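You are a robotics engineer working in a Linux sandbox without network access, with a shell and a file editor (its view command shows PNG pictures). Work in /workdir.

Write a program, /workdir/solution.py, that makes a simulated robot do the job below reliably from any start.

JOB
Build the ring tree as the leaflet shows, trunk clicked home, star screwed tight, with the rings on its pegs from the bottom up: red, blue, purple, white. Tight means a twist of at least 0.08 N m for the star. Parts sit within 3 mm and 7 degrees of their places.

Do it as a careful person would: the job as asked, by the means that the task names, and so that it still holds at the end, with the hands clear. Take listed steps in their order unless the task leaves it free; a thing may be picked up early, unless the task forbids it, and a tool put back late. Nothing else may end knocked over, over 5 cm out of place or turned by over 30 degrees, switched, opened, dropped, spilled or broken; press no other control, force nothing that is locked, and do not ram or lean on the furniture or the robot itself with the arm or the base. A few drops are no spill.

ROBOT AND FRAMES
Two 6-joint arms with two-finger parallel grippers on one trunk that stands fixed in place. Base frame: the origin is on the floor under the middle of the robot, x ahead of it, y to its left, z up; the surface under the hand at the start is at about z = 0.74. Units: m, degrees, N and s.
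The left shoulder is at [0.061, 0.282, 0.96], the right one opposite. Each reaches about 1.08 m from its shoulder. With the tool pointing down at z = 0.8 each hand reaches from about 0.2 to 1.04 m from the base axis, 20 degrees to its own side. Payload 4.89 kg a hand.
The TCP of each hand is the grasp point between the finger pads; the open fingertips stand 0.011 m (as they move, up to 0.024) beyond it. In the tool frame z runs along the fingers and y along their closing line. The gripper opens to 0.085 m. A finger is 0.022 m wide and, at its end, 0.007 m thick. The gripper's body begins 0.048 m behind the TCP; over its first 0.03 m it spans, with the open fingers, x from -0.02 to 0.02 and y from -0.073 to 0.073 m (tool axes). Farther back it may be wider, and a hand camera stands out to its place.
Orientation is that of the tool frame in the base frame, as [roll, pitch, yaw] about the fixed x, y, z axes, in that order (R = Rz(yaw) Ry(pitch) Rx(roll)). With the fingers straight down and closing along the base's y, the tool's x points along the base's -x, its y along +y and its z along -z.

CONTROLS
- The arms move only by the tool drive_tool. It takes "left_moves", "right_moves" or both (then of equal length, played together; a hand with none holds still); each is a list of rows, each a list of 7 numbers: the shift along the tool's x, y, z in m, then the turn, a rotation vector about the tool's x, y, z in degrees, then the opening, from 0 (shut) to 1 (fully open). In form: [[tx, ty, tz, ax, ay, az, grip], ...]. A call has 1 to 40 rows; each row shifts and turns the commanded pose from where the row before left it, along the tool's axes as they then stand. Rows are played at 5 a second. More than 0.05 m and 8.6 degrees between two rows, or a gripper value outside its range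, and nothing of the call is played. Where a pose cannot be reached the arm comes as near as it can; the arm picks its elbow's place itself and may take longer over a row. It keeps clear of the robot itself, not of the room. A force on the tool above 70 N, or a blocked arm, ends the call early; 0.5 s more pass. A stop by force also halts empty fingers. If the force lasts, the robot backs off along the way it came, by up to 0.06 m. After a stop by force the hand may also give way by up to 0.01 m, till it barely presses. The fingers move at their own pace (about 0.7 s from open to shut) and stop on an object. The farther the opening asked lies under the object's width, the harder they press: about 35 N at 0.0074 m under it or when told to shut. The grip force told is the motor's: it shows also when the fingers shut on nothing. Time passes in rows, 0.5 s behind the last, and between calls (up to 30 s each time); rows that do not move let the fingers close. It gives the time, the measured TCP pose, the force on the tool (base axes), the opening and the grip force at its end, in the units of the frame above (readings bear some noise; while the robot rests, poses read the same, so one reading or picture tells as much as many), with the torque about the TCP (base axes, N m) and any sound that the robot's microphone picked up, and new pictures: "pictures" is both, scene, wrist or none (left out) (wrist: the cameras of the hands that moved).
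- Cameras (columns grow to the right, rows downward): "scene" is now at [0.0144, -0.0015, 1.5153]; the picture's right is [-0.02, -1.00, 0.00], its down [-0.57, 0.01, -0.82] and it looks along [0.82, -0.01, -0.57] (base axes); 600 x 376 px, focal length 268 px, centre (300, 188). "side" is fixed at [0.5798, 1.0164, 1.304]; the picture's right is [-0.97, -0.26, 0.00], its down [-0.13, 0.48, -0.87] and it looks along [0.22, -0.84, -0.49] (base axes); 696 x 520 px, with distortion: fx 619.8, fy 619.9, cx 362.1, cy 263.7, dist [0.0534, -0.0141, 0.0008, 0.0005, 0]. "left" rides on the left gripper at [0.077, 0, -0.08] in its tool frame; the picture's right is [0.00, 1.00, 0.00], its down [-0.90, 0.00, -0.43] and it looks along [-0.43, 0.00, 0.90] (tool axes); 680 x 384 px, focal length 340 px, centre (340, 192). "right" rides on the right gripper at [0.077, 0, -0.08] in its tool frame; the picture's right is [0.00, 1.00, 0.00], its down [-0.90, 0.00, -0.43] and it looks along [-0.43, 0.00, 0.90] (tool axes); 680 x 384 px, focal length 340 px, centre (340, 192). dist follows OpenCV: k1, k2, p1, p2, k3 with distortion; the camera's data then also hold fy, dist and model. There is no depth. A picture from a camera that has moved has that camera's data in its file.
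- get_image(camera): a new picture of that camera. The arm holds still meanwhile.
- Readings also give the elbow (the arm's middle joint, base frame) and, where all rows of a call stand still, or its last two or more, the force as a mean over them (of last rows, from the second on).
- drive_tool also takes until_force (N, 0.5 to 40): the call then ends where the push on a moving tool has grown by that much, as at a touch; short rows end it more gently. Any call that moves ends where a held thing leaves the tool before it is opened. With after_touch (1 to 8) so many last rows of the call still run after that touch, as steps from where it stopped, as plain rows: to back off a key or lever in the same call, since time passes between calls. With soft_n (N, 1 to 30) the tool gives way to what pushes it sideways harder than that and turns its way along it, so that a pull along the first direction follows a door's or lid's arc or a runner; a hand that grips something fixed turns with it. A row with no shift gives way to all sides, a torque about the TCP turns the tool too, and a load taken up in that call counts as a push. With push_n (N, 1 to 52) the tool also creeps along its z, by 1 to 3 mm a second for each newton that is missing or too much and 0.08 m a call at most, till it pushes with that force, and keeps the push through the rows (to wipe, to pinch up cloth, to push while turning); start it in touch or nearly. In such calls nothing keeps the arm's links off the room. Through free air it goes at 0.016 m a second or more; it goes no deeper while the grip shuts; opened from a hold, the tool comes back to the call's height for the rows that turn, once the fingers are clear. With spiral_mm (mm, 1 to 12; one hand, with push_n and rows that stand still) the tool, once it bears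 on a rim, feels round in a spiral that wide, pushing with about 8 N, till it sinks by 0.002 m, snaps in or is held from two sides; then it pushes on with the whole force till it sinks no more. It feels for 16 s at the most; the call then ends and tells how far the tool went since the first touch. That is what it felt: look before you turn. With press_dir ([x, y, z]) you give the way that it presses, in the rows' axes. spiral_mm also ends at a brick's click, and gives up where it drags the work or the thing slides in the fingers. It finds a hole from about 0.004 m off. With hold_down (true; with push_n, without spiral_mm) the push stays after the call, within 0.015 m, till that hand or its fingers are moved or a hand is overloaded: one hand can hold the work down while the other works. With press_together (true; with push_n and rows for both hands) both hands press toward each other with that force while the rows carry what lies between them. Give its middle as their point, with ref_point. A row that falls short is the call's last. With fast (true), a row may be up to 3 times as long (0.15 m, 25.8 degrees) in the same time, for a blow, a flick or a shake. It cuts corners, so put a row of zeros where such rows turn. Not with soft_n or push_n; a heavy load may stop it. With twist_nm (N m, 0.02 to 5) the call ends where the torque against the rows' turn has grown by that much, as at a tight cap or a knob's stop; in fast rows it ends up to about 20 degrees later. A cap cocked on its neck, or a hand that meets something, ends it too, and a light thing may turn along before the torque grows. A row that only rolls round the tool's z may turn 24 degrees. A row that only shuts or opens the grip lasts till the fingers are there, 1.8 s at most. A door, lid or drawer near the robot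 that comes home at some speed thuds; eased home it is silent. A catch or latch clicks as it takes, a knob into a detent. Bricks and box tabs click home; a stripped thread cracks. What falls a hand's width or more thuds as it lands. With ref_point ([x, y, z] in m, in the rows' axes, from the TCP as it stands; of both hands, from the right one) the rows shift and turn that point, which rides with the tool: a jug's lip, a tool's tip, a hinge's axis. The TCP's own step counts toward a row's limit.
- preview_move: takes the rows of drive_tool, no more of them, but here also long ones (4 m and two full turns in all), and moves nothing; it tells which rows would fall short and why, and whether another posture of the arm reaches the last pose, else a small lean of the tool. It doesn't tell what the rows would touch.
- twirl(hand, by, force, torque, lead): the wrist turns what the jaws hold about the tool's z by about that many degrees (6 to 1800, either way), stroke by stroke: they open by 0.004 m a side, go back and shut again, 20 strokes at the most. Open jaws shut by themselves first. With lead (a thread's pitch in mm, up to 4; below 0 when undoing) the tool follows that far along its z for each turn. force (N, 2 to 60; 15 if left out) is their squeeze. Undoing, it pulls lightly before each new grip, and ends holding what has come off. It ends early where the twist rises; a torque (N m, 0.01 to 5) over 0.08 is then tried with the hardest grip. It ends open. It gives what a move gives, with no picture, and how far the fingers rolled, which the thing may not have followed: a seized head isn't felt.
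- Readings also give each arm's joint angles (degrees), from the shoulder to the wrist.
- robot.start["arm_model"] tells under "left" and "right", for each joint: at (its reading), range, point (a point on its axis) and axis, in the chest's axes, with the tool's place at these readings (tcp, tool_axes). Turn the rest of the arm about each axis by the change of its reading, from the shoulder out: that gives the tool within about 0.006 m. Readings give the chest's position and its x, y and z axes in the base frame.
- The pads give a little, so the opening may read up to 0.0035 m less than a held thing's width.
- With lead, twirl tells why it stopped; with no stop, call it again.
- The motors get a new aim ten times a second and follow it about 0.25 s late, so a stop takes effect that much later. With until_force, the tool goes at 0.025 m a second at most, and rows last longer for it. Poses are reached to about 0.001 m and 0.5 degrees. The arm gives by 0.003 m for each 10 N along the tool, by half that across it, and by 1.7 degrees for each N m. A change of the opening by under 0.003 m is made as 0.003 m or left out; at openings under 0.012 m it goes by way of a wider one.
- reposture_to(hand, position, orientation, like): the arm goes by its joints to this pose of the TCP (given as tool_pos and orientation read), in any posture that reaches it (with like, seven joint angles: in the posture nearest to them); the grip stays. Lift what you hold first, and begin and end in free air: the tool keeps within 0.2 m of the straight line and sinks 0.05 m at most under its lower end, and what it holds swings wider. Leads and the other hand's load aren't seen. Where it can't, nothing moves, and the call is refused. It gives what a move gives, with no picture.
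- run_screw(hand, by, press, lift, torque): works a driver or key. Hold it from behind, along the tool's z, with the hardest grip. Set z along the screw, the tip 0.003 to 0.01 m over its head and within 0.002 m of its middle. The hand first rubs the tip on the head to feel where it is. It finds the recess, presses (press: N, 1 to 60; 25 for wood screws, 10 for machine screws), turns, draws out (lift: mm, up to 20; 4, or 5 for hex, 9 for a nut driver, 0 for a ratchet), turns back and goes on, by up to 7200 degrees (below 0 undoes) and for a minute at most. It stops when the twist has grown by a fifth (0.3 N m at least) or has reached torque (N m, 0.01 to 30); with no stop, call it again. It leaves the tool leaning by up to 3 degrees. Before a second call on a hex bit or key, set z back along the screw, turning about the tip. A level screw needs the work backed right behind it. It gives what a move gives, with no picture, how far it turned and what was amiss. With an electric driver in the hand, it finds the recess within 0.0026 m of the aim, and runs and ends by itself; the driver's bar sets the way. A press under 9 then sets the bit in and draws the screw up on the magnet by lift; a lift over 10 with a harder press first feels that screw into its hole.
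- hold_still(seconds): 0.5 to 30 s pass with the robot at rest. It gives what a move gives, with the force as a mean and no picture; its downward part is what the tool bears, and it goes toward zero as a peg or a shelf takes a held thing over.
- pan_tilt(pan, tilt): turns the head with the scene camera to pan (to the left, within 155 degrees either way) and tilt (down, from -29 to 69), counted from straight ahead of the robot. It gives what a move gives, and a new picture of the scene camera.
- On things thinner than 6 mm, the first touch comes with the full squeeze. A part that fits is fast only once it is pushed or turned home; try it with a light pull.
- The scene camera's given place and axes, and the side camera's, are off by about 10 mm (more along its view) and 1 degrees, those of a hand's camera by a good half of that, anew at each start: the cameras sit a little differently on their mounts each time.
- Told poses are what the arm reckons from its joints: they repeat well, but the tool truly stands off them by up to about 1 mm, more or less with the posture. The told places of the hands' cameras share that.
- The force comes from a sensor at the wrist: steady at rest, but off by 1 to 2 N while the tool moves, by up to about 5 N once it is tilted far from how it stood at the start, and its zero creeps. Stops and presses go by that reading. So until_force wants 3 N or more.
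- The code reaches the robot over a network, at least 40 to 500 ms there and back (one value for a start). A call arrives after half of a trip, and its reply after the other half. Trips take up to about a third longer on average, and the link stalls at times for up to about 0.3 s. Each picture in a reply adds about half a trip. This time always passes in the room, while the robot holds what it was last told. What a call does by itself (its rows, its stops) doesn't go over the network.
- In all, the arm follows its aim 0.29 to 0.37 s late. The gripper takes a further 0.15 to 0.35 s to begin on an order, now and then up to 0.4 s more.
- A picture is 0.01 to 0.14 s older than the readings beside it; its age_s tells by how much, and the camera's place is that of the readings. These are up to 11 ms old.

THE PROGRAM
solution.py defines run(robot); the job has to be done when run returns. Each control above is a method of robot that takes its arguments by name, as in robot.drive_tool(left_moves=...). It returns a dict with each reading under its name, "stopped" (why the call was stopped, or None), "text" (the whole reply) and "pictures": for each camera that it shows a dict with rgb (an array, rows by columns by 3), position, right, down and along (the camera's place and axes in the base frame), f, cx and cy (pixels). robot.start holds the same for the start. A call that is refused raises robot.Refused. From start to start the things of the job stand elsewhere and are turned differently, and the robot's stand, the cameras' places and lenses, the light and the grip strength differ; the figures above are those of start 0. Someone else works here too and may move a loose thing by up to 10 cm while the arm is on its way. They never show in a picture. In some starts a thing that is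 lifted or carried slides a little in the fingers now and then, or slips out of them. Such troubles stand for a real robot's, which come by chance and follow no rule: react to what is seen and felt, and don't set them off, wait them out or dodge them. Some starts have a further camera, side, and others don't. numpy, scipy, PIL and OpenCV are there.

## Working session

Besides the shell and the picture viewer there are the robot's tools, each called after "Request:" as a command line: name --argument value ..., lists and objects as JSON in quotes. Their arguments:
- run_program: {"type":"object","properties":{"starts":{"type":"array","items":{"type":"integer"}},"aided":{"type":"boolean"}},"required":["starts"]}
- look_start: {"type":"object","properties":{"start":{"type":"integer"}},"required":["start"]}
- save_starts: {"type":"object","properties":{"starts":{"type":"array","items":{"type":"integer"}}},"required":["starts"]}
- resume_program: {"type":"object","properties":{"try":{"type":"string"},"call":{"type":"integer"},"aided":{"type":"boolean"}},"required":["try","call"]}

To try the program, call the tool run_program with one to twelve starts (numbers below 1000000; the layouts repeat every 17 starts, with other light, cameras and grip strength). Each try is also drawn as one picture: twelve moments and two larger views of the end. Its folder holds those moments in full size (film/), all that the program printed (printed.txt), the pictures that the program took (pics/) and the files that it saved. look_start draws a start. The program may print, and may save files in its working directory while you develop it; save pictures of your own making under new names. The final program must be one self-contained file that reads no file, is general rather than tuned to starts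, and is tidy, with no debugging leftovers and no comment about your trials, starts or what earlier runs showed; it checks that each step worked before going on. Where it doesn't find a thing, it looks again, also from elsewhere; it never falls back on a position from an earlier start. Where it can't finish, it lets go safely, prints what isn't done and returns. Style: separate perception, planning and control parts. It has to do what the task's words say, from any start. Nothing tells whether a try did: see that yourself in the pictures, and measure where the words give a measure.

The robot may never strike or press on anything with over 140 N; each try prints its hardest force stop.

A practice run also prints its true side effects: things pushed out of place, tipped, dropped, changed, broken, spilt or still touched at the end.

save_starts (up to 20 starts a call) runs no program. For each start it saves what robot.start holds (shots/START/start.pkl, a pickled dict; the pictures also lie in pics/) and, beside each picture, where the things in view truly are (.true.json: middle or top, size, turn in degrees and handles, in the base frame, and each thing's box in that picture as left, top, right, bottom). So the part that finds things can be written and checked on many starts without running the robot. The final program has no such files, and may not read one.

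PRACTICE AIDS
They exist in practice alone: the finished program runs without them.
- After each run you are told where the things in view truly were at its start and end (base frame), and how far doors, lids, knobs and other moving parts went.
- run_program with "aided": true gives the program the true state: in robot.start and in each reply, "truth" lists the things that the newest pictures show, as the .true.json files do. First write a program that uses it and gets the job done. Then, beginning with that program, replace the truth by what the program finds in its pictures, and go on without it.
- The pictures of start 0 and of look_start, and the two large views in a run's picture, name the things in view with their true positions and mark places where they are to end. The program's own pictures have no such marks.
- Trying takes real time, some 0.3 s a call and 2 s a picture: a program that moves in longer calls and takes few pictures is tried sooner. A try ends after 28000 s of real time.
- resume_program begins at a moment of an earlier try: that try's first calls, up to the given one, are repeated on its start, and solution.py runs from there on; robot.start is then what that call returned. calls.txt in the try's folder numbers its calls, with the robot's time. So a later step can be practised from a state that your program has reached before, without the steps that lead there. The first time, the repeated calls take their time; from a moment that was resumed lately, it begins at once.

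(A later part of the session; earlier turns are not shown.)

View /workdir/v/a.png

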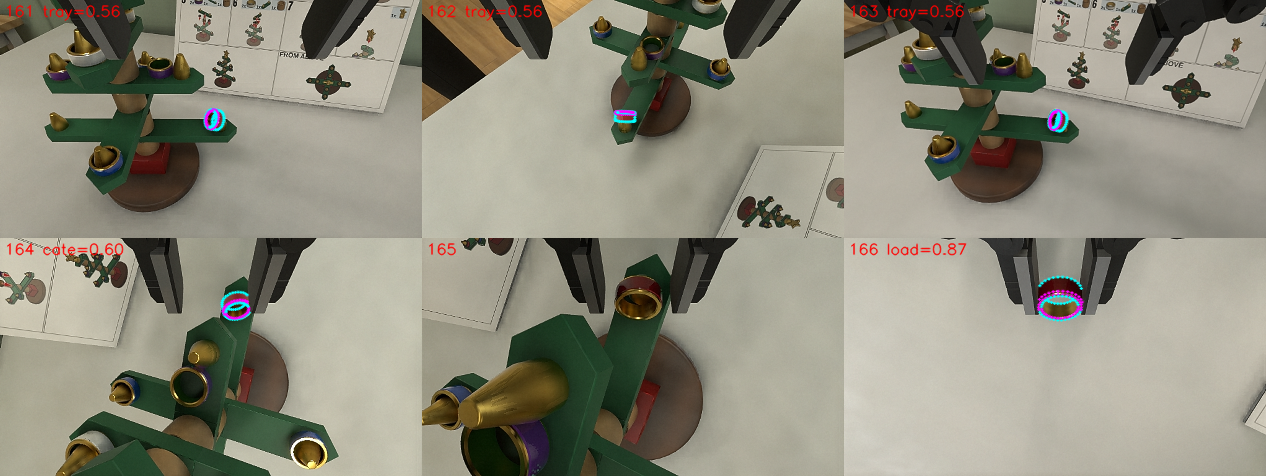

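```bash
cd /workdir; wc -l src/*.py; ls runs | tail -30
```

```text
   331 src/p1_geometry.py
   771 src/p2_perception.py
   255 src/p3_planning.py
   507 src/p4_grasps.py
   136 src/p5_control.py
   558 src/p6_bench.py
    99 src/p7_job.py
  2657 total
020_start27
020_start28
020_start30
020_start33
021_start35
021_start37
021_start39
022_start27
023_start27
024_start27
025_start25
026_start25
027_start34
027_start36
027_start38
027_start41
027_start43
027_start46
027_start48
027_start49
028_start52
028_start53
028_start54
028_start56
028_start57
028_start59
028_start61
028_start62
028_start64
028_start67
```

```bash
cd /workdir; cat src/p3_planning.py
```

```text
# ======================================================================================
# 3. Planning
# ======================================================================================

# ---- the arms

SIDES = {"left": 1, "right": -1}
UPPER_ARM, FOREARM, WRIST_OFFSET, WRIST_DROP, HAND_LENGTH = 0.425, 0.392, 0.134, 0.1, 0.242
JOINTS_LOW = np.array([-100, -60, 16, -55, 22, -168])
JOINTS_HIGH = np.array([100, 100, 155, 262, 158, 168])
LINK_RADII = np.array([0.06, 0.06, 0.048, 0.045, 0.045, 0.042])


def arm_origin(side):
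    return np.array([0.06, 0.42 * SIDES[side], 0.96])


def arm_at(side, joints):
    """The tool's pose for these joint angles, and the two ends of each link."""
    sign = SIDES[side]
    swing, shoulder, elbow, pitch, yaw, roll = np.radians(joints)
    ahead = np.array([math.cos(swing), -sign * math.sin(swing), 0])
    inward = sign * np.array([ahead[1], -ahead[0], 0])
    slope = shoulder + elbow - pitch
    drop = math.cos(slope) * ahead - math.sin(slope) * UP
    fingers = (-math.sin(slope) * ahead - math.cos(slope) * UP) * math.sin(yaw) + inward * math.cos(yaw)
    x_axis = -drop * math.cos(roll) + sign * np.cross(fingers, drop) * math.sin(roll)
    origin = arm_origin(side)
    at_elbow = origin + UPPER_ARM * (math.sin(shoulder) * ahead + math.cos(shoulder) * UP)
    wrist_1 = at_elbow + FOREARM * (math.sin(shoulder + elbow) * ahead + math.cos(shoulder + elbow) * UP)
    wrist_2 = wrist_1 + WRIST_OFFSET * inward
    wrist_3 = wrist_2 + WRIST_DROP * drop
    links = [(origin + 0.138 * inward, at_elbow + 0.138 * inward), (at_elbow + 0.16 * inward, at_elbow - 0.02 * inward),
             (at_elbow, wrist_1), (wrist_1 - 0.03 * inward, wrist_2), (wrist_2 - 0.03 * drop, wrist_3),
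             (wrist_3 - 0.03 * fingers, wrist_3 + 0.11 * fingers)]
    tool = make_pose(wrist_3 + HAND_LENGTH * fingers, np.c_[x_axis, np.cross(fingers, x_axis), fingers])
    return tool, np.array(links)


def joints_for(side, tool, leeway=0.0):
    """The joint angles that bring the tool there, or None. Leeway lets them come nearer to their limits."""
    sign, fingers = SIDES[side], tool[:3, 2]
    reach = tool[:3, 3] - HAND_LENGTH * fingers - arm_origin(side)
    heading = math.atan2(reach[1], reach[0]) + sign * math.asin(min(1.0, WRIST_OFFSET / math.hypot(*reach[:2])))
    ahead = np.array([math.cos(heading), math.sin(heading), 0])
    slope = math.atan2(-fingers @ ahead, -fingers[2])
    drop = math.cos(slope) * ahead - math.sin(slope) * UP
    out, up = (reach - WRIST_DROP * drop) @ ahead, reach[2] - WRIST_DROP * drop[2]
    cosine = (out ** 2 + up ** 2 - UPPER_ARM ** 2 - FOREARM ** 2) / (2 * UPPER_ARM * FOREARM)
    if abs(cosine) > 1:
        return None
    elbow = math.acos(cosine)
    shoulder = math.atan2(out, up) - math.atan2(FOREARM * math.sin(elbow), UPPER_ARM + FOREARM * cosine)
    yaw = math.acos(min(1.0, max(-1.0, sign * (fingers[0] * ahead[1] - fingers[1] * ahead[0]))))
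    roll = math.atan2(-sign * tool[:3, 1] @ drop, -tool[:3, 0] @ drop)
    joints = np.degrees([-sign * heading, shoulder, elbow, shoulder + elbow - slope, yaw, roll])
    return joints if np.all((joints > JOINTS_LOW - leeway) & (joints < JOINTS_HIGH + leeway)) else None


def reaches_over(side, point):
    """Whether the tool gets to a point with its fingers straight down."""
    return joints_for(side, shift(*point) @ aim(bearing(point - arm_origin(side)), 0)) is not None


def strain(joints):
    """A cost for postures near a stretched elbow, a straight wrist or the end of the roll."""
    return float(ramp(joints[2], 40, 16) + ramp(abs(joints[4] - 90), 40, 68) + ramp(abs(joints[5]), 130, 168)
                 + abs(joints[5]) / 600)


def between(start, end, share):
    """A pose on the straight line from start to end."""
    swing = Rotation.from_matrix(start[:3, :3].T @ end[:3, :3]).as_rotvec()
    return make_pose(start[:3, 3] + share * (end[:3, 3] - start[:3, 3]),
                     start[:3, :3] @ Rotation.from_rotvec(share * swing).as_matrix())


# ---- clearance

GRAZING, TIGHT, ROOMY, AMPLE = 0.001, 0.003, 0.012, 0.03
LEEWAY = 6.0
FINGER_BOXES = 4


@cache
def hand_boxes(opening):
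    """Middles, half sizes and corners of the boxes that make up the hand."""
    boxes = np.array(finger_boxes(opening) + BODY_BOXES)
    corners = np.concatenate([list(itertools.product(*box.T)) for box in boxes])
    return boxes.mean(axis=1), (boxes[:, 1] - boxes[:, 0]) / 2, corners


def gap_to_hand(points, opening, first_box=0):
    """The least distance from points in the tool frame to the hand."""
    middles, halves, corners = hand_boxes(round(opening, 3))
    points = points[np.all((points > corners.min(axis=0) - AMPLE) & (points < corners.max(axis=0) + AMPLE), axis=1)]
    outside = np.maximum(np.abs(points[:, None] - middles[first_box:]) - halves[first_box:], 0)
    return math.sqrt(np.einsum("ijk,ijk->ij", outside, outside).min(initial=AMPLE ** 2))


def gap_to_links(points, radii, links, link_radii):
    along = links[:, 1] - links[:, 0]
    offsets = points[:, None] - links[:, 0]
    shares = np.clip(np.einsum("ijk,jk->ij", offsets, along) / np.sum(along ** 2, axis=1), 0, 1)
    gaps = np.linalg.norm(offsets - shares[..., None] * along, axis=2) - link_radii - np.reshape(radii, (-1, 1))
    return gaps.min(initial=AMPLE)


class Space:
    """The room that one arm has, among the parts, the table, the leaflet and the other arm."""

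    def __init__(self, side, points, leaflet, other_joints=None, floor=TABLE_Z):
        self.side, self.floor = side, floor
        self.to_leaflet = inverse(leaflet @ turn("y", LEAFLET_LEAN))
        self.points = np.concatenate([points, np.zeros((1, 3))])
        self.index = cKDTree(self.points)
        self.coarse = thinned(self.points, 0.012)
        self.other, self.other_radii = np.zeros((0, 3)), np.zeros(0)
        if other_joints is not None:
            links, radii = self._with_hand(*arm_at(other_side(side), other_joints))
            shares = np.linspace(0, 1, 9)[:, None, None]
            self.other = (links[:, 0] + shares * (links[:, 1] - links[:, 0])).reshape(-1, 3)
            self.other_radii = np.tile(radii, len(shares)) + 0.015

    @staticmethod
    def _with_hand(tool, links):
        hand = apply(tool, [(0.02, 0, -0.09), (0, 0, -0.05)])
        return np.concatenate([links, hand[None]]), np.r_[LINK_RADII, 0.085]

    def _gap_to_room(self, points, radii=0.0):
        """The gap to the walls and to the leaflet, which leans back behind the parts."""
        local = apply(self.to_leaflet, points)
        leaflet = np.maximum(-local[:, 0], np.abs(local[:, 1]) - LEAFLET_WIDTH / 2 - 0.025) - 0.004
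        return np.min(np.minimum(leaflet, np.minimum(points[:, 1] - ROOM_Y[0], ROOM_Y[1] - points[:, 1])) - radii)

    def gap(self, joints, opening, load=None, low=False):
        """The least gap round the arm, the hand and its load (points in the tool frame), up to AMPLE.

        With low, the fingers may come down to the table.
        """
        tool, links = arm_at(self.side, joints)
        corners = apply(tool, hand_boxes(round(opening, 3))[2])
        ends, radii = links[2:].reshape(-1, 3), np.repeat(LINK_RADII[2:], 2)
        near = self.points[self.index.query_ball_point(apply(tool, (0.02, 0, -0.05)), 0.15)]
        gaps = [gap_to_hand(apply(inverse(tool), near), opening),
                gap_to_links(self.coarse, 0.006, links[2:], LINK_RADII[2:]),
                gap_to_links(self.other, self.other_radii, *self._with_hand(tool, links)),
                self._gap_to_room(corners), self._gap_to_room(ends, radii),
                np.min(ends[:, 2] - radii) - self.floor - 0.01,
                corners[8 * FINGER_BOXES:, 2].min() - self.floor - 0.003,
                AMPLE if low and corners[:, 2].min() > self.floor + 0.0005 else corners[:, 2].min() - self.floor]
        if load is not None:
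            points = apply(tool, load)
            gaps += [self.index.query(points, distance_upper_bound=AMPLE + 0.002)[0].min() - 0.002,
                     points[:, 2].min() - self.floor, self._gap_to_room(points),
                     np.min(np.linalg.norm(points[::8, None] - self.other, axis=2) - self.other_radii, initial=AMPLE),
                     gap_to_links(points, 0.0, links[:5], LINK_RADII[:5])]
        return float(min(gaps))

    def gap_at(self, tool, opening, load=None, leeway=0.0):
        joints = joints_for(self.side, tool, leeway)
        return -1.0 if joints is None else self.gap(joints, opening, load)

    def gap_along(self, start, end, opening, leeway=0.0, least=TIGHT):
        """The narrowest gap on a straight line, or the first under the least; negative if the arm can't follow."""
        narrowest, previous = AMPLE, None
        for share in np.linspace(0, 1, 2 + int(distance(start, end) / 0.012)):
            joints = joints_for(self.side, between(start, end, share), leeway)
            if joints is None or (previous is not None and np.abs(joints - previous).max() > 30):
                return -1.0
            narrowest, previous = min(narrowest, self.gap(joints, opening, low=True)), joints
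            if narrowest < least:
                break
        return narrowest

    def way_out(self, tool, opening, leeway=0.0, least=TIGHT):
        """A free pose in a straight line up or back from the tool's, and the gap on the way; or None."""
        for direction in (UP, UP - tool[:3, 2], -tool[:3, 2])[2 * (abs(tool[2, 1]) > 0.3):]:
            end = shift(*(0.07 * unit(direction))) @ tool
            if self.gap_at(end, opening, leeway=leeway) >= ROOMY:
                gap = self.gap_along(tool, end, opening, leeway, least)
                if gap >= least:
                    return end, gap
        return None

    def sees(self, eye, target):
        """Whether nothing stands in the line of sight, but for what is right at the target."""
        line = target + np.arange(0.025, np.linalg.norm(eye - target), 0.004)[:, None] * unit(eye - target)
        return self.index.query(line)[0].min() > 0.01

    # ---- routes through free air

    def _travel(self, a, b):
        """About how far the fastest point of the hand goes between two postures."""
        return float(np.linalg.norm(np.radians(a - b) * (0.8, 0.8, 0.5, 0.3, 0.3, 0.15)))

    def _passable(self, a, b, opening, load, needed):
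        count = 2 + int(self._travel(a, b) / 0.015)
        shares = sorted(np.arange(1, count) / count, key=lambda share: abs(share - 0.5))
        return all(self.gap(a + share * (b - a), opening, load) >= needed for share in shares[::3] + shares)

    def _waypoints(self, start, goal, tries):
        """Postures to route by: over and short of both ends, then scattered ones between them."""
        ends = [arm_at(self.side, joints)[0] for joints in (start, goal)]
        ends.append(arm_at(self.side, (start + goal) / 2)[0])
        inward = [unit((arm_origin(self.side) - tool[:3, 3]) * (1, 1, 0)) for tool in ends]
        moves = [(0.05, 0), (0.12, 0.02), (0.2, 0.05), (0.3, 0.08), (0.03, 0.1), (0.15, 0.18), (0.3, 0.22)]
        poses = [shift(*(up * UP + back * toward)) @ tool for tool, toward in zip(ends, inward) for up, back in moves]
        nodes = [joints for joints in (joints_for(self.side, pose) for pose in poses) if joints is not None]
        scatter = np.random.default_rng(tries)
        for _ in range(tries):
            joints = start + scatter.random(6) * (goal - start) + scatter.normal((0, -15, 0, 0, 0, 0), 18)
            nodes.append(np.clip(joints, JOINTS_LOW, JOINTS_HIGH))
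        return nodes

    def route(self, start, goal, opening, load=None):
        """The postures to pass, in straight lines of the joints, from start to goal; or None."""
        at_ends = min(self.gap(start, opening, load), self.gap(goal, opening, load))
        needed = min(0.02, 0.8 * at_ends, at_ends - 0.001)
        for tries in (0, 60):
            nodes = [start, goal] + [joints for joints in self._waypoints(start, goal, tries)
                                     if self.gap(joints, opening, load) >= 0.02]
            queue, came_from = [(0.0, 0.0, 0, 0)], {}
            while queue and 1 not in came_from:
                _, cost, node, parent = heapq.heappop(queue)
                if node in came_from or not self._passable(nodes[parent], nodes[node], opening, load, needed):
                    continue
                came_from[node] = parent
                for following in set(range(len(nodes))) - set(came_from):
                    further = cost + self._travel(nodes[node], nodes[following]) + 0.05
                    heapq.heappush(queue, (further + self._travel(nodes[following], goal), further, following, node))
            if 1 in came_from:
                path = [1]
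                while path[-1] != 0:
                    path.append(came_from[path[-1]])
                return [nodes[node] for node in reversed(path)]
        return None


def other_side(side):
    return "right" if side == "left" else "left"


def viewpoints(space, mount, target, reach, slants, azimuths, load=None):
    """Tool poses from which the camera sees the target from that far, slanted from the vertical; easiest first."""
    options = []
    for slant, azimuth, roll in itertools.product(slants, azimuths, (0, 180)):
        camera = shift(*target) @ aim(azimuth, slant, roll) @ turn("z", 90) @ shift(z=-reach)
        tool = camera @ inverse(mount)
        joints = joints_for(space.side, tool)
        if joints is not None and space.gap(joints, FULL_OPENING, load) >= AMPLE - 1e-6:
            options.append((strain(joints) + abs(180 - lean(tool)) / 90 + 0.1 * slants.index(slant), tool))
    return [tool for _, tool in sorted(options, key=lambda option: option[0])]
```

```bash
cd /workdir; cat src/p4_grasps.py
```

```text
# ---- grasps

@dataclass(eq=False)
class Grasp:
    """A way to hold a part; one that isn't final serves only to put it down on the table again."""
    pose: np.ndarray
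    width: float
    cost: float
    opening: float
    final: bool = True


def pinch(width, bottom, top, tilt, roll=0, cost=0.0, frame=np.eye(4)):
    """A grasp on a frame's z axis between two heights, with the tool tilted toward its x."""
    tool, tip = aim(0, tilt, roll), fingertip(width)
    pad = apply(tool, [(x, 0, tip - back) for x in np.linspace(-PAD_HALF_WIDTH, PAD_HALF_WIDTH, 12)
                       for back in np.linspace(0, PAD_LENGTH, 20)])
    height = bottom - pad[:, 2].min()
    pose = frame @ shift(-pad[pad[:, 2] + height <= top, 0].mean(), 0, height) @ tool
    return Grasp(pose, width, cost + abs(tilt) / 60 + roll / 900, min(FULL_OPENING, width + 0.018))


def centred(tool, nominal):
    """The tool's pose in a part's frame, once the pads have drawn the part to their middle."""
    miss = inverse(nominal) @ tool
    return nominal @ shift(miss[0, 3], 0, miss[2, 3]) @ turn("y", math.degrees(math.asin(miss[0, 2])))


def bough_grasps(kind):
    """Across the plate; by a peg, to draw a far bough nearer; and by its faces, if it has fallen on its side."""
    options = [pinch(0.03, 0.002, PLATE_HEIGHT, tilt, roll, offset / 0.07, shift(-offset))
               for offset in (0, 0.012, 0.025, 0.04, 0.055) if offset < BOUGH_LENGTHS[kind] / 2 - 0.02
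               for tilt, roll in ((0, 0), (15, 0), (28, 0), (40, 0), (0, 180), (20, 180), (40, 180))]
    for grasp in options:
        from_lens = np.linalg.norm(apply(inverse(grasp.pose @ NOMINAL_MOUNT), shape_of(kind).skin), axis=1).min()
        grasp.cost += 0.8 * ramp(from_lens, 0.045, 0.02)
    options += [pinch(0.0164, 0.0115, 0.019, 40, roll, 4 + abs(swing) / 40, shift(x) @ turn("z", 90 + swing))
                for x in peg_offsets(kind) for swing in (0, -20, 20, -40, 40) for roll in (0, 180)]
    by_faces = [pinch(0.0115, 0.019, 0.03, tilt, roll, 1 + abs(x) / 0.03, shift(x, -0.015, 0.0058) @ turn("x", -90))
                for x in (0, -0.03, 0.03) if abs(x) < max(0.01, BOUGH_LENGTHS[kind] / 2 - 0.045)
                for tilt in (0, -25, 25) for roll in (0, 180)]
    return options + [replace(grasp, opening=0.023, final=False) for grasp in by_faces]


def trunk_grasps():
    """Across the trunk, with the tool square to it or pointing toward its foot."""
    return [pinch(0.014, 0.002, 0.014, tilt, roll, abs(along - 0.09) / 0.1 - tilt / 36 + 1 - roll / 450,
                  inverse(lying("trunk")) @ shift(along - TRUNK_LENGTH / 2) @ turn("z", 180))
            for along in (0.09, 0.115, 0.14, 0.17, 0.195) for tilt in (0, 22, 45) for roll in (0, 180)]


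def star_grasps():
    """By its sides or its faces, to turn it round or stand it up; by its faces from above, to screw it on."""
    sideways = [pinch(0.031, 0.002, 0.016, tilt, roll, 0.5, inverse(lying("star")) @ shift(-0.012) @ turn("z", 180))
                for tilt in (48, 38, 25, 0, -25, -45) for roll in (0, 180)]
    by_faces = [pinch(0.0088, 0.031, 0.06, tilt, roll) for tilt in (35, 50) for roll in (0, 180)]
    on_edge = [pinch(0.0088, 0.001, 0.02, tilt, roll, 1, shift(z=STAR_MIDDLE - 0.004) @ turn("y", -76))
               for tilt in (0, -25) for roll in (0, 180)]
    return ([pinch(0.0088, 0.031, 0.06, 0)] + [replace(grasp, opening=0.066, final=False) for grasp in sideways]
            + [replace(grasp, final=False) for grasp in by_faces + on_edge])


def wheel_grasps(kind):
    """For a bead or ring that stands on its rim: across it, or by its faces."""
    radius, _, height = shape_of(kind).high
    frame = shift(-radius, 0, height / 2) @ turn("y", 90)
    options = [pinch(2 * radius, radius - 0.003, radius + 0.004, 0, roll, 1.5, frame) for roll in (0, 180)]
    options += [pinch(height, 2 * radius - 0.008, 2 * radius, tilt, roll, 2, frame @ turn("z", 90))
                for tilt in (0, 25) for roll in (0, 180)]
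    return [replace(grasp, opening=grasp.width + 0.012, final=False) for grasp in options]


@cache
def grasps_of(kind):
    """The ways to hold a part, with the tool's pose in the part's frame; the easiest first."""
    if kind == "base":
        options = [pinch(0.048, 0.023, SOCKET_TOP, tilt, roll) for tilt in (0, 20, 35, 48) for roll in (0, 180)]
    elif kind == "bead":
        options = [pinch(0.032, 0.006, BEAD_HEIGHT, tilt, roll) for tilt in (0, 22, 40, 47, 60) for roll in (0, 180)]
        options += wheel_grasps(kind)
    elif kind == "ring":
        options = [pinch(0.0232, bottom, 0.0095, tilt, roll, cost) for bottom, cost in ((0.002, 0), (0.0042, 2))
                   for tilt in (0, 15, 28, 42, 55) for roll in (0, 180)] + wheel_grasps(kind)
    else:
        options = {"trunk": trunk_grasps, "star": star_grasps}.get(kind, lambda: bough_grasps(kind))()
    skin = shape_of(kind).skin
    return sorted((grasp for grasp in options
                   if gap_to_hand(apply(inverse(grasp.pose), skin), grasp.opening, FINGER_BOXES) > 0.005),
                  key=lambda grasp: grasp.cost)


def tugs(part):
    """Ways to pinch a part from any side, however it lies, well enough to draw it over the table."""
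    skin = part.skin
    spots, azimuths = [part.middle], range(0, 360, 15)
    if is_long(part.kind):
        axis, half = part.pose[:3, 2 if part.kind == "trunk" else 0], np.ptp(part.shape.skin, axis=0).max() / 2
        spots = [part.middle + sign * (half - inset) * axis for sign in (1, -1) for inset in (0.018, 0.036)]
        azimuths = [bearing(sign * axis) + swing for sign in (1, -1) for swing in (0, -10, 10, -20, 20)]
    for spot, azimuth, short in itertools.product(spots, azimuths, (0,) if is_long(part.kind) else (0, 0.005, 0.009)):
        frame = shift(*spot[:2], skin[:, 2].min()) @ turn("z", azimuth) @ shift(-short)
        local = apply(inverse(frame), skin)
        pinched = local[np.abs(local[:, 0]) < PAD_HALF_WIDTH]
        (_, _, top), (_, side, height) = pinched.max(axis=0), (pinched.min(axis=0) + pinched.max(axis=0)) / 2
        width, frame = np.ptp(pinched[:, 1]), inverse(part.pose) @ frame @ shift(y=side)
        for tilt, roll in itertools.product((0, 25, 42, 55, 66), (0, 180)) if width < 0.06 else ():
            grasp = pinch(width, max(0.002, height - 0.006), top, tilt, roll, 20 * width + 70 * short, frame)
            grasp.opening = round(width + 0.011, 3)
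            if gap_to_hand(apply(inverse(grasp.pose), part.shape.skin), grasp.opening) > 0.002:
                yield grasp


# ---- the leaflet's steps

HOVER, STAGING = 0.012, 0.05


@dataclass(eq=False)
class Seat:
    """Where a part is to go: onto a host, which it first meets at the height entry, or onto the table."""
    kind: str
    place: np.ndarray
    entry: float = 0.0
    host: Part = None

    @property
    def pose(self):
        return self.place if self.host is None else self.host.pose @ self.place

    @property
    def screws(self):
        return self.kind == "star" and self.host is not None

    @property
    def threads(self):
        return self.kind in BOUGH_LENGTHS and self.host is not None

    @property
    def tips(self):
        """Whether the part is put down at a slant, from which it tips over onto its underside."""
        return toppled(self.kind, self.pose)

    @property
    def turns(self):
        return symmetries("ring" if self.screws else self.kind)

    @property
    def grasps(self):
        return [grasp for grasp in grasps_of(self.kind) if grasp.final or self.host is None]


@dataclass(frozen=True)
class Step:
    """A part to go on the base, on the trunk at a level, or on a bough's peg (level 0 or 1)."""
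    kind: str
    host: str
    level: int = 0
    colour: str = ""

    @property
    def name(self):
        return f"{self.colour} {self.kind}".strip()

    def __str__(self):
        return f"{self.name} on the {self.host}"

    def seat(self, tree):
        host = next(part for part in tree if part.kind == self.host)
        if self.kind == "trunk":
            return Seat(self.kind, shift(z=SOCKET_FLOOR), SOCKET_TOP - SOCKET_FLOOR, host)
        if self.kind == "ring":
            peg = shift(peg_offsets(self.host)[self.level], 0, PLATE_HEIGHT)
            return Seat(self.kind, peg, PEG_TOP - PLATE_HEIGHT, host)
        if self.kind == "star":
            return Seat(self.kind, shift(z=TRUNK_LENGTH + THREAD_LENGTH), STUD_LENGTH - THREAD_LENGTH, host)
        height = SOCKET_TOP - SOCKET_FLOOR + self.level * (BEAD_HEIGHT + PLATE_HEIGHT)
        height += BEAD_HEIGHT * (self.kind in BOUGH_LENGTHS)
        return Seat(self.kind, shift(z=height) @ turn("z", 90 * self.level), TRUNK_LENGTH + STUD_LENGTH - height, host)


def leaflet_steps():
    yield Step("trunk", "base")
    for level, bough in enumerate(BOUGH_LENGTHS):
        yield Step("bead", "trunk", level)
        yield Step(bough, "trunk", level)
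        yield from (Step("ring", bough, peg, RING_COLOURS[level]) for peg in range(len(peg_offsets(bough))))
    yield Step("star", "trunk")


STEPS = list(leaflet_steps())
KIT = Counter(["base", *(step.kind for step in STEPS)])


# ---- moving a part to a seat

@dataclass(eq=False)
class Plan:
    """A hand takes a part, turned by twin, from the approach pose on, and puts it on its seat, turned by turned."""
    part: Part
    seat: Seat
    cost: float
    side: str
    grasp: Grasp
    twin: np.ndarray
    approach: np.ndarray
    turned: np.ndarray
    drags: bool = False


def crowding(gap):
    return 1.5 * float(ramp(gap, 0.008, TIGHT))


def best_option(options, rate):
    """The cheapest of (cost, option), once rate has added its cost to each; rate gives None for a bad one."""
    best = None
    for cost, option in sorted(options, key=lambda entry: entry[0]):
        if best and best[0] <= cost:
            break
        rated = rate(option)
        if rated and (best is None or cost + rated[0] < best[0]):
            best = (cost + rated[0], option, *rated[1:])
    return best


def cheapest(plans):
    return min((plan for plan in plans if plan), key=lambda plan: plan.cost, default=None)


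def plan_pick(space, part, grasp):
    """The best way to close this grasp on a part: (cost, its twin turn, the pose to approach from), or None."""
    options = []
    for twin in symmetries(part.kind, flipped=True):
        tool = part.pose @ twin @ grasp.pose
        joints = joints_for(space.side, tool) if tool[2, 2] < -0.3 and abs(tool[2, 1]) < 0.85 else None
        if joints is not None:
            options.append((strain(joints) + 3 * abs(tool[2, 1]), twin))

    def rate(twin):
        way = space.way_out(part.pose @ twin @ grasp.pose, grasp.opening)
        return way and (crowding(way[1]), way[0])

    return best_option(options, rate)


def plan_place(space, seat, grasp):
    """The best way to lower a part held with this grasp onto its seat: (cost, its turn there), or None."""
    options = []
    for turned in seat.turns:
        tool = seat.pose @ turned @ grasp.pose
        ends = [joints_for(space.side, raised(tool, height)) for height in (0, seat.entry + STAGING)]
        if tool[2, 2] < 0.05 and all(joints is not None for joints in ends):
            options.append((max(map(strain, ends)), turned))

    def rate(turned):
        tool = seat.pose @ turned @ grasp.pose
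        gap = space.gap_along(tool, raised(tool, seat.entry + STAGING), grasp.opening)
        return gap >= TIGHT and space.way_out(tool, grasp.opening) and (crowding(gap),)

    return best_option(options, rate)


def parked(side):
    return joints_for(side, shift(0.38, 0.40 if side == "left" else -0.34, 1.10) @ aim(0, 0))


@dataclass(eq=False)
class Scene:
    """The tree so far, the loose parts, the leaflet, the area that the parts were laid out on, and failed holds."""
    tree: list
    loose: list
    leaflet: np.ndarray
    area: ConvexHull
    failures: Counter = field(default_factory=Counter)

    def space(self, side, without=None, seat=None, other_joints=None):
        """The room for an arm, leaving out a part that it holds and what lies right under its seat."""
        points = skins(self.tree + self.loose, without)
        if seat is not None and seat.host is not None:
            local = apply(inverse(seat.pose), points)
            points = points[(local[:, 2] > 0.001) | (np.linalg.norm(local[:, :2], axis=1) > 0.035)]
        return Space(side, points, self.leaflet, parked(other_side(side)) if other_joints is None else other_joints)

    def changed(self, part, pose):
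        """This scene with a part moved, and the part as it then is."""
        moved = replace(part, pose=pose)
        tree, loose = ([moved if other is part else other for other in parts] for parts in (self.tree, self.loose))
        return replace(self, tree=tree, loose=loose), moved

    def after(self, step, part):
        """This scene once a step is done with that part."""
        return replace(self, tree=[*self.tree, Part(step.kind, step.seat(self.tree).pose)],
                       loose=[other for other in self.loose if other is not part])

    def has(self, step):
        """Whether the part of a step is on the tree."""
        return any(part.kind == step.host for part in self.tree) and any(
            part.kind == step.kind and distance(part.pose, step.seat(self.tree).pose) < 0.015 for part in self.tree)

    def wanted(self):
        """How many parts of each kind aren't on the tree yet."""
        return KIT - Counter(part.kind for part in self.tree)

    def missing(self):
        """How many of those have to be found."""
        return self.wanted() - Counter(part.kind for part in self.loose)

    def name_rings(self):
        colours = Counter(RING_COLOURS * 2) - Counter(part.colour for part in self.tree)
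        name_colours([part for part in self.loose if part.kind == "ring"], list(colours.elements()))

    def parts_for(self, step):
        """The loose parts that would do for a step, nearest to the tree first."""
        return sorted((part for part in self.loose if (part.kind, part.colour) == (step.kind, step.colour)),
                      key=lambda part: distance(part.pose, self.tree[0].pose))

    def holds(self, grasps):
        """Each grasp with each hand, as (cost, (side, grasp)); it costs more the oftener it has failed."""
        return [(grasp.cost + 0.15 * self.failures[side, grasp] ** 3, (side, grasp))
                for grasp in grasps for side in SIDES]

    def picker(self, part):
        space = cache(lambda side: self.space(side, part))
        return cache(lambda side, grasp: plan_pick(space(side), part, grasp))

    def placer(self, part, seat):
        space = cache(lambda side: self.space(side, part, seat))
        return cache(lambda side, grasp: plan_place(space(side), seat, grasp))

    def direct(self, part, seat, pick=None, place=None):
        """The best plan that takes a part to its seat in one go, or None."""
        pick, place = pick or self.picker(part), place or self.placer(part, seat)

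        def rate(hold):
            return pick(*hold) and place(*hold) and (pick(*hold)[0] + place(*hold)[0],)

        best = best_option(self.holds(seat.grasps), rate)
        return best and Plan(part, seat, best[0], *best[1], *pick(*best[1])[1:], place(*best[1])[1])

    def spots(self, footprint):
        """The points of a grid at which a footprint lies within the area."""
        low, high, edges = self.area.min_bound, self.area.max_bound, self.area.equations
        spots = np.mgrid[low[0]:high[0]:0.015, low[1]:high[1]:0.015].reshape(2, -1).T
        return spots[((spots[:, None] + footprint) @ edges[:, :2].T + edges[:, 2]).max(axis=(1, 2)) < 0.005]

    def free_places(self, part, rest, tree):
        """Poses in which a part would rest on a free spot of the table, clear of that tree too; the handiest first."""
        others = cKDTree(skins(tree + self.tree + self.loose, part)[:, :2])
        options = []
        for yaw in range(0, 360 // len(symmetries(part.kind)) if lean(rest) < 1 else 360, 30):
            footprint = thinned(apply(turn("z", yaw) @ rest, part.shape.skin) * (1, 1, 0), 0.015)[:, :2]
            spots = self.spots(footprint)
            gaps = np.minimum(others.query(spots[:, None] + footprint, distance_upper_bound=0.05)[0].min(axis=1), 0.05)
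            costs = (np.abs(spots[:, 0] - 0.7) + 0.3 * np.linalg.norm(spots - part.middle[:2], axis=1) - 4 * gaps
                     + 0.2 * ramp(np.linalg.norm(spots - tree[0].middle[:2], axis=1), 0.25, 0.1))
            options += [(costs[k], yaw, spots[k]) for k in np.flatnonzero(gaps > 0.022)]
        tried = []
        for _, yaw, spot in sorted(options, key=lambda option: option[0]):
            if all(yaw != other_yaw or np.linalg.norm(spot - other) > 0.05 for other_yaw, other in tried):
                tried.append((yaw, spot))
                yield on_table(*spot, yaw) @ rest

    def relay(self, part, seat, later=None, stages=1):
        """The best plan that puts a part down where it can be taken on to its seat in the later scene; or None."""
        later = later or self
        pick, place, plans = self.picker(part), later.placer(part, seat), []
        if not (any(pick(*hold) for _, hold in self.holds(grasps_of(part.kind)))
                and any(place(*hold) for _, hold in self.holds(seat.grasps))):
            return None
        rest = laid(part.kind, part.pose) if stages > 1 else np.eye(4) if seat.screws else lying(part.kind)
        for pose in itertools.islice(self.free_places(part, rest, later.tree), 80):
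            plan = self.direct(part, Seat(part.kind, pose), pick)
            scene, moved = later.changed(part, pose)
            onward = plan and (scene.direct(moved, seat, place=place) if stages == 1 else scene.relay(moved, seat))
            if onward:
                plans.append(replace(plan, cost=plan.cost + onward.cost + 1))
            if len(plans) * stages >= 5:
                break
        return cheapest(plans)

    def shifted(self, part, rest):
        """A plan that puts a part, resting that way, on some free spot; or None."""
        pick = self.picker(part)
        plans = (self.direct(part, Seat(part.kind, pose), pick)
                 for pose in itertools.islice(self.free_places(part, rest, self.tree), 80))
        return cheapest(itertools.islice(filter(None, plans), 4))

    def untangling(self, part):
        """A plan that rights a part or takes one of its neighbours away; or None."""
        index = cKDTree(part.skin)
        gaps = {other: index.query(other.skin)[0].min() for other in self.loose}
        for other in sorted((other for other in gaps if gaps[other] < 0.05), key=gaps.get):
            if toppled(other.kind, other.pose):
                slanted = (raised(laid(other.kind, turn("x", slant)), 0.003) for slant in (40, 45, 52))
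                plan = next(filter(None, (self.shifted(other, rest) for rest in slanted)), None)
            else:
                plan = other is not part and self.shifted(other, lying(other.kind))
            if plan:
                return plan
        return None

    def lanes(self, part):
        """Poses to which a part could slide in a straight line; the roomiest first."""
        others = cKDTree(skins(self.tree + self.loose, part))
        outline, edges, options = thinned(part.skin, 0.005), self.area.equations, []
        least = min(TIGHT, others.query(outline)[0].min() - 0.001)
        for heading in circle(18):
            for length in np.arange(1, 16) * 0.01:
                move = shift(*(length * heading))
                if others.query(apply(move, outline))[0].min() < least:
                    break
                middle = apply(move, part.middle)[:2]
                outside = max(0.0, (edges[:, :2] @ middle + edges[:, 2]).max() + 0.02)
                shade = ramp(np.linalg.norm(middle - self.tree[0].middle[:2]), 0.22, 0.07)
                if length > 0.035:
                    options.append((shade + 20 * outside + abs(middle[0] - 0.7) + length, move @ part.pose))
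        return [pose for _, pose in sorted(options, key=lambda option: option[0])]

    def dragging(self, part):
        """A plan that draws a part out of a place from which it can't be lifted; or None."""
        spaces, lanes = {side: self.space(side, part) for side in SIDES}, self.lanes(part)[:60:2]
        scatter = np.random.default_rng(self.failures.total())

        def rate(hold):
            side, grasp = hold
            space, tool = spaces[side], part.pose @ grasp.pose
            way = space.way_out(tool, grasp.opening, least=GRAZING)
            for rank, pose in enumerate(lanes if way else ()):
                end = pose @ grasp.pose
                gap = space.gap_along(tool, end, grasp.opening, least=GRAZING)
                if gap >= GRAZING and space.way_out(end, grasp.opening):
                    return 3 * ramp(way[1], 0.006, GRAZING) + 0.1 * rank, way[0], pose
            return None

        best = best_option([(cost + 0.3 * self.failures.total() * scatter.random(), hold)
                            for cost, hold in self.holds(tugs(part))], rate)
        if best is None:
            return None
        cost, hold, approach, pose = best
        return Plan(part, Seat(part.kind, pose), cost, *hold, np.eye(4), approach, np.eye(4), drags=True)

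    def plan(self, step):
        """The next move toward a step: one that does it, or one that lays its part ready; or None."""
        seat, parts = step.seat(self.tree), self.parts_for(step)
        plans = [self.direct(part, seat) for part in parts]
        easy = [plan for plan in plans if plan and plan.cost < cheapest(plans).cost + 0.8]
        if easy and easy[0].cost < 3.5:
            return easy[0]
        return (cheapest([*plans, *(self.relay(part, seat) for part in parts[:2])])
                or cheapest(self.relay(part, seat, stages=2) for part in parts[:1] if not toppled(part.kind, part.pose))
                or cheapest(self.untangling(part) for part in parts[:2])
                or cheapest(self.dragging(part) for part in parts[:2]))

    # ---- looking ahead

    def in_the_way(self, site):
        """The loose parts that lie where the base would stand."""
        return [part for part in self.loose if np.linalg.norm(part.skin[:, :2] - site[:2, 3], axis=1).min() < 0.083]

    def within_reach(self, part):
        pick = self.picker(part)
        return any(pick(*hold) and pick(*hold)[0] < 1.5 for _, hold in self.holds(grasps_of(part.kind)))

    def timely_move(self, site):
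        """A plan for a part that the tree, growing on that site, would put out of reach; or None."""
        scene, covered = self.changed(self.tree[0], site)[0], self.in_the_way(site)
        for step in STEPS:
            parts = scene.parts_for(step)
            part = next((part for part in parts if part not in covered and scene.within_reach(part)), None)
            if parts and not part:
                part, seat = parts[0], step.seat(scene.tree)
                plan = self.relay(part, seat, scene) or self.relay(part, seat, scene, stages=2)
                if plan:
                    return plan
            scene = scene.after(step, part)
        return None

    def hardship(self, site):
        """How awkward the seats of a tree on that site would be to reach; infinite if one can't be."""
        covered = self.in_the_way(site)
        scenes = [replace(self, tree=[Part("base", site)], loose=[part for part in self.loose if part not in covered])]
        for step in STEPS[:-1]:
            scenes.append(scenes[-1].after(step, next(iter(scenes[-1].parts_for(step)), None)))
        total = 0.0
        for step, scene in zip(STEPS[::-1], scenes[::-1]):
            seat = step.seat(scene.tree)
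            place = scene.placer(next(iter(scene.parts_for(step)), None), seat)
            best = best_option(self.holds(seat.grasps), lambda hold: place(*hold))
            if best is None:
                return math.inf
            total += best[0]
        return total

    def site(self):
        """The base's pose for building, its x along the longest bough: where it is, or else near by; or None."""
        base = self.tree[0].pose
        sites = [shift(*(spot - base[:2, 3])) @ base for spot in self.spots(0.07 * circle(12))]
        sites = [site for site in sites if any(reaches_over(side, site[:3, 3] + 0.415 * UP) for side in SIDES)]
        sites.sort(key=lambda site: distance(site, base) + 0.08 * len(self.in_the_way(site)))
        for site in [base, *sites[:40:2]]:
            hardship, site = min(((self.hardship(option), option) for option in (site, site @ turn("z", 90))),
                                 key=lambda entry: entry[0])
            if hardship < math.inf:
                return site
        return None
```

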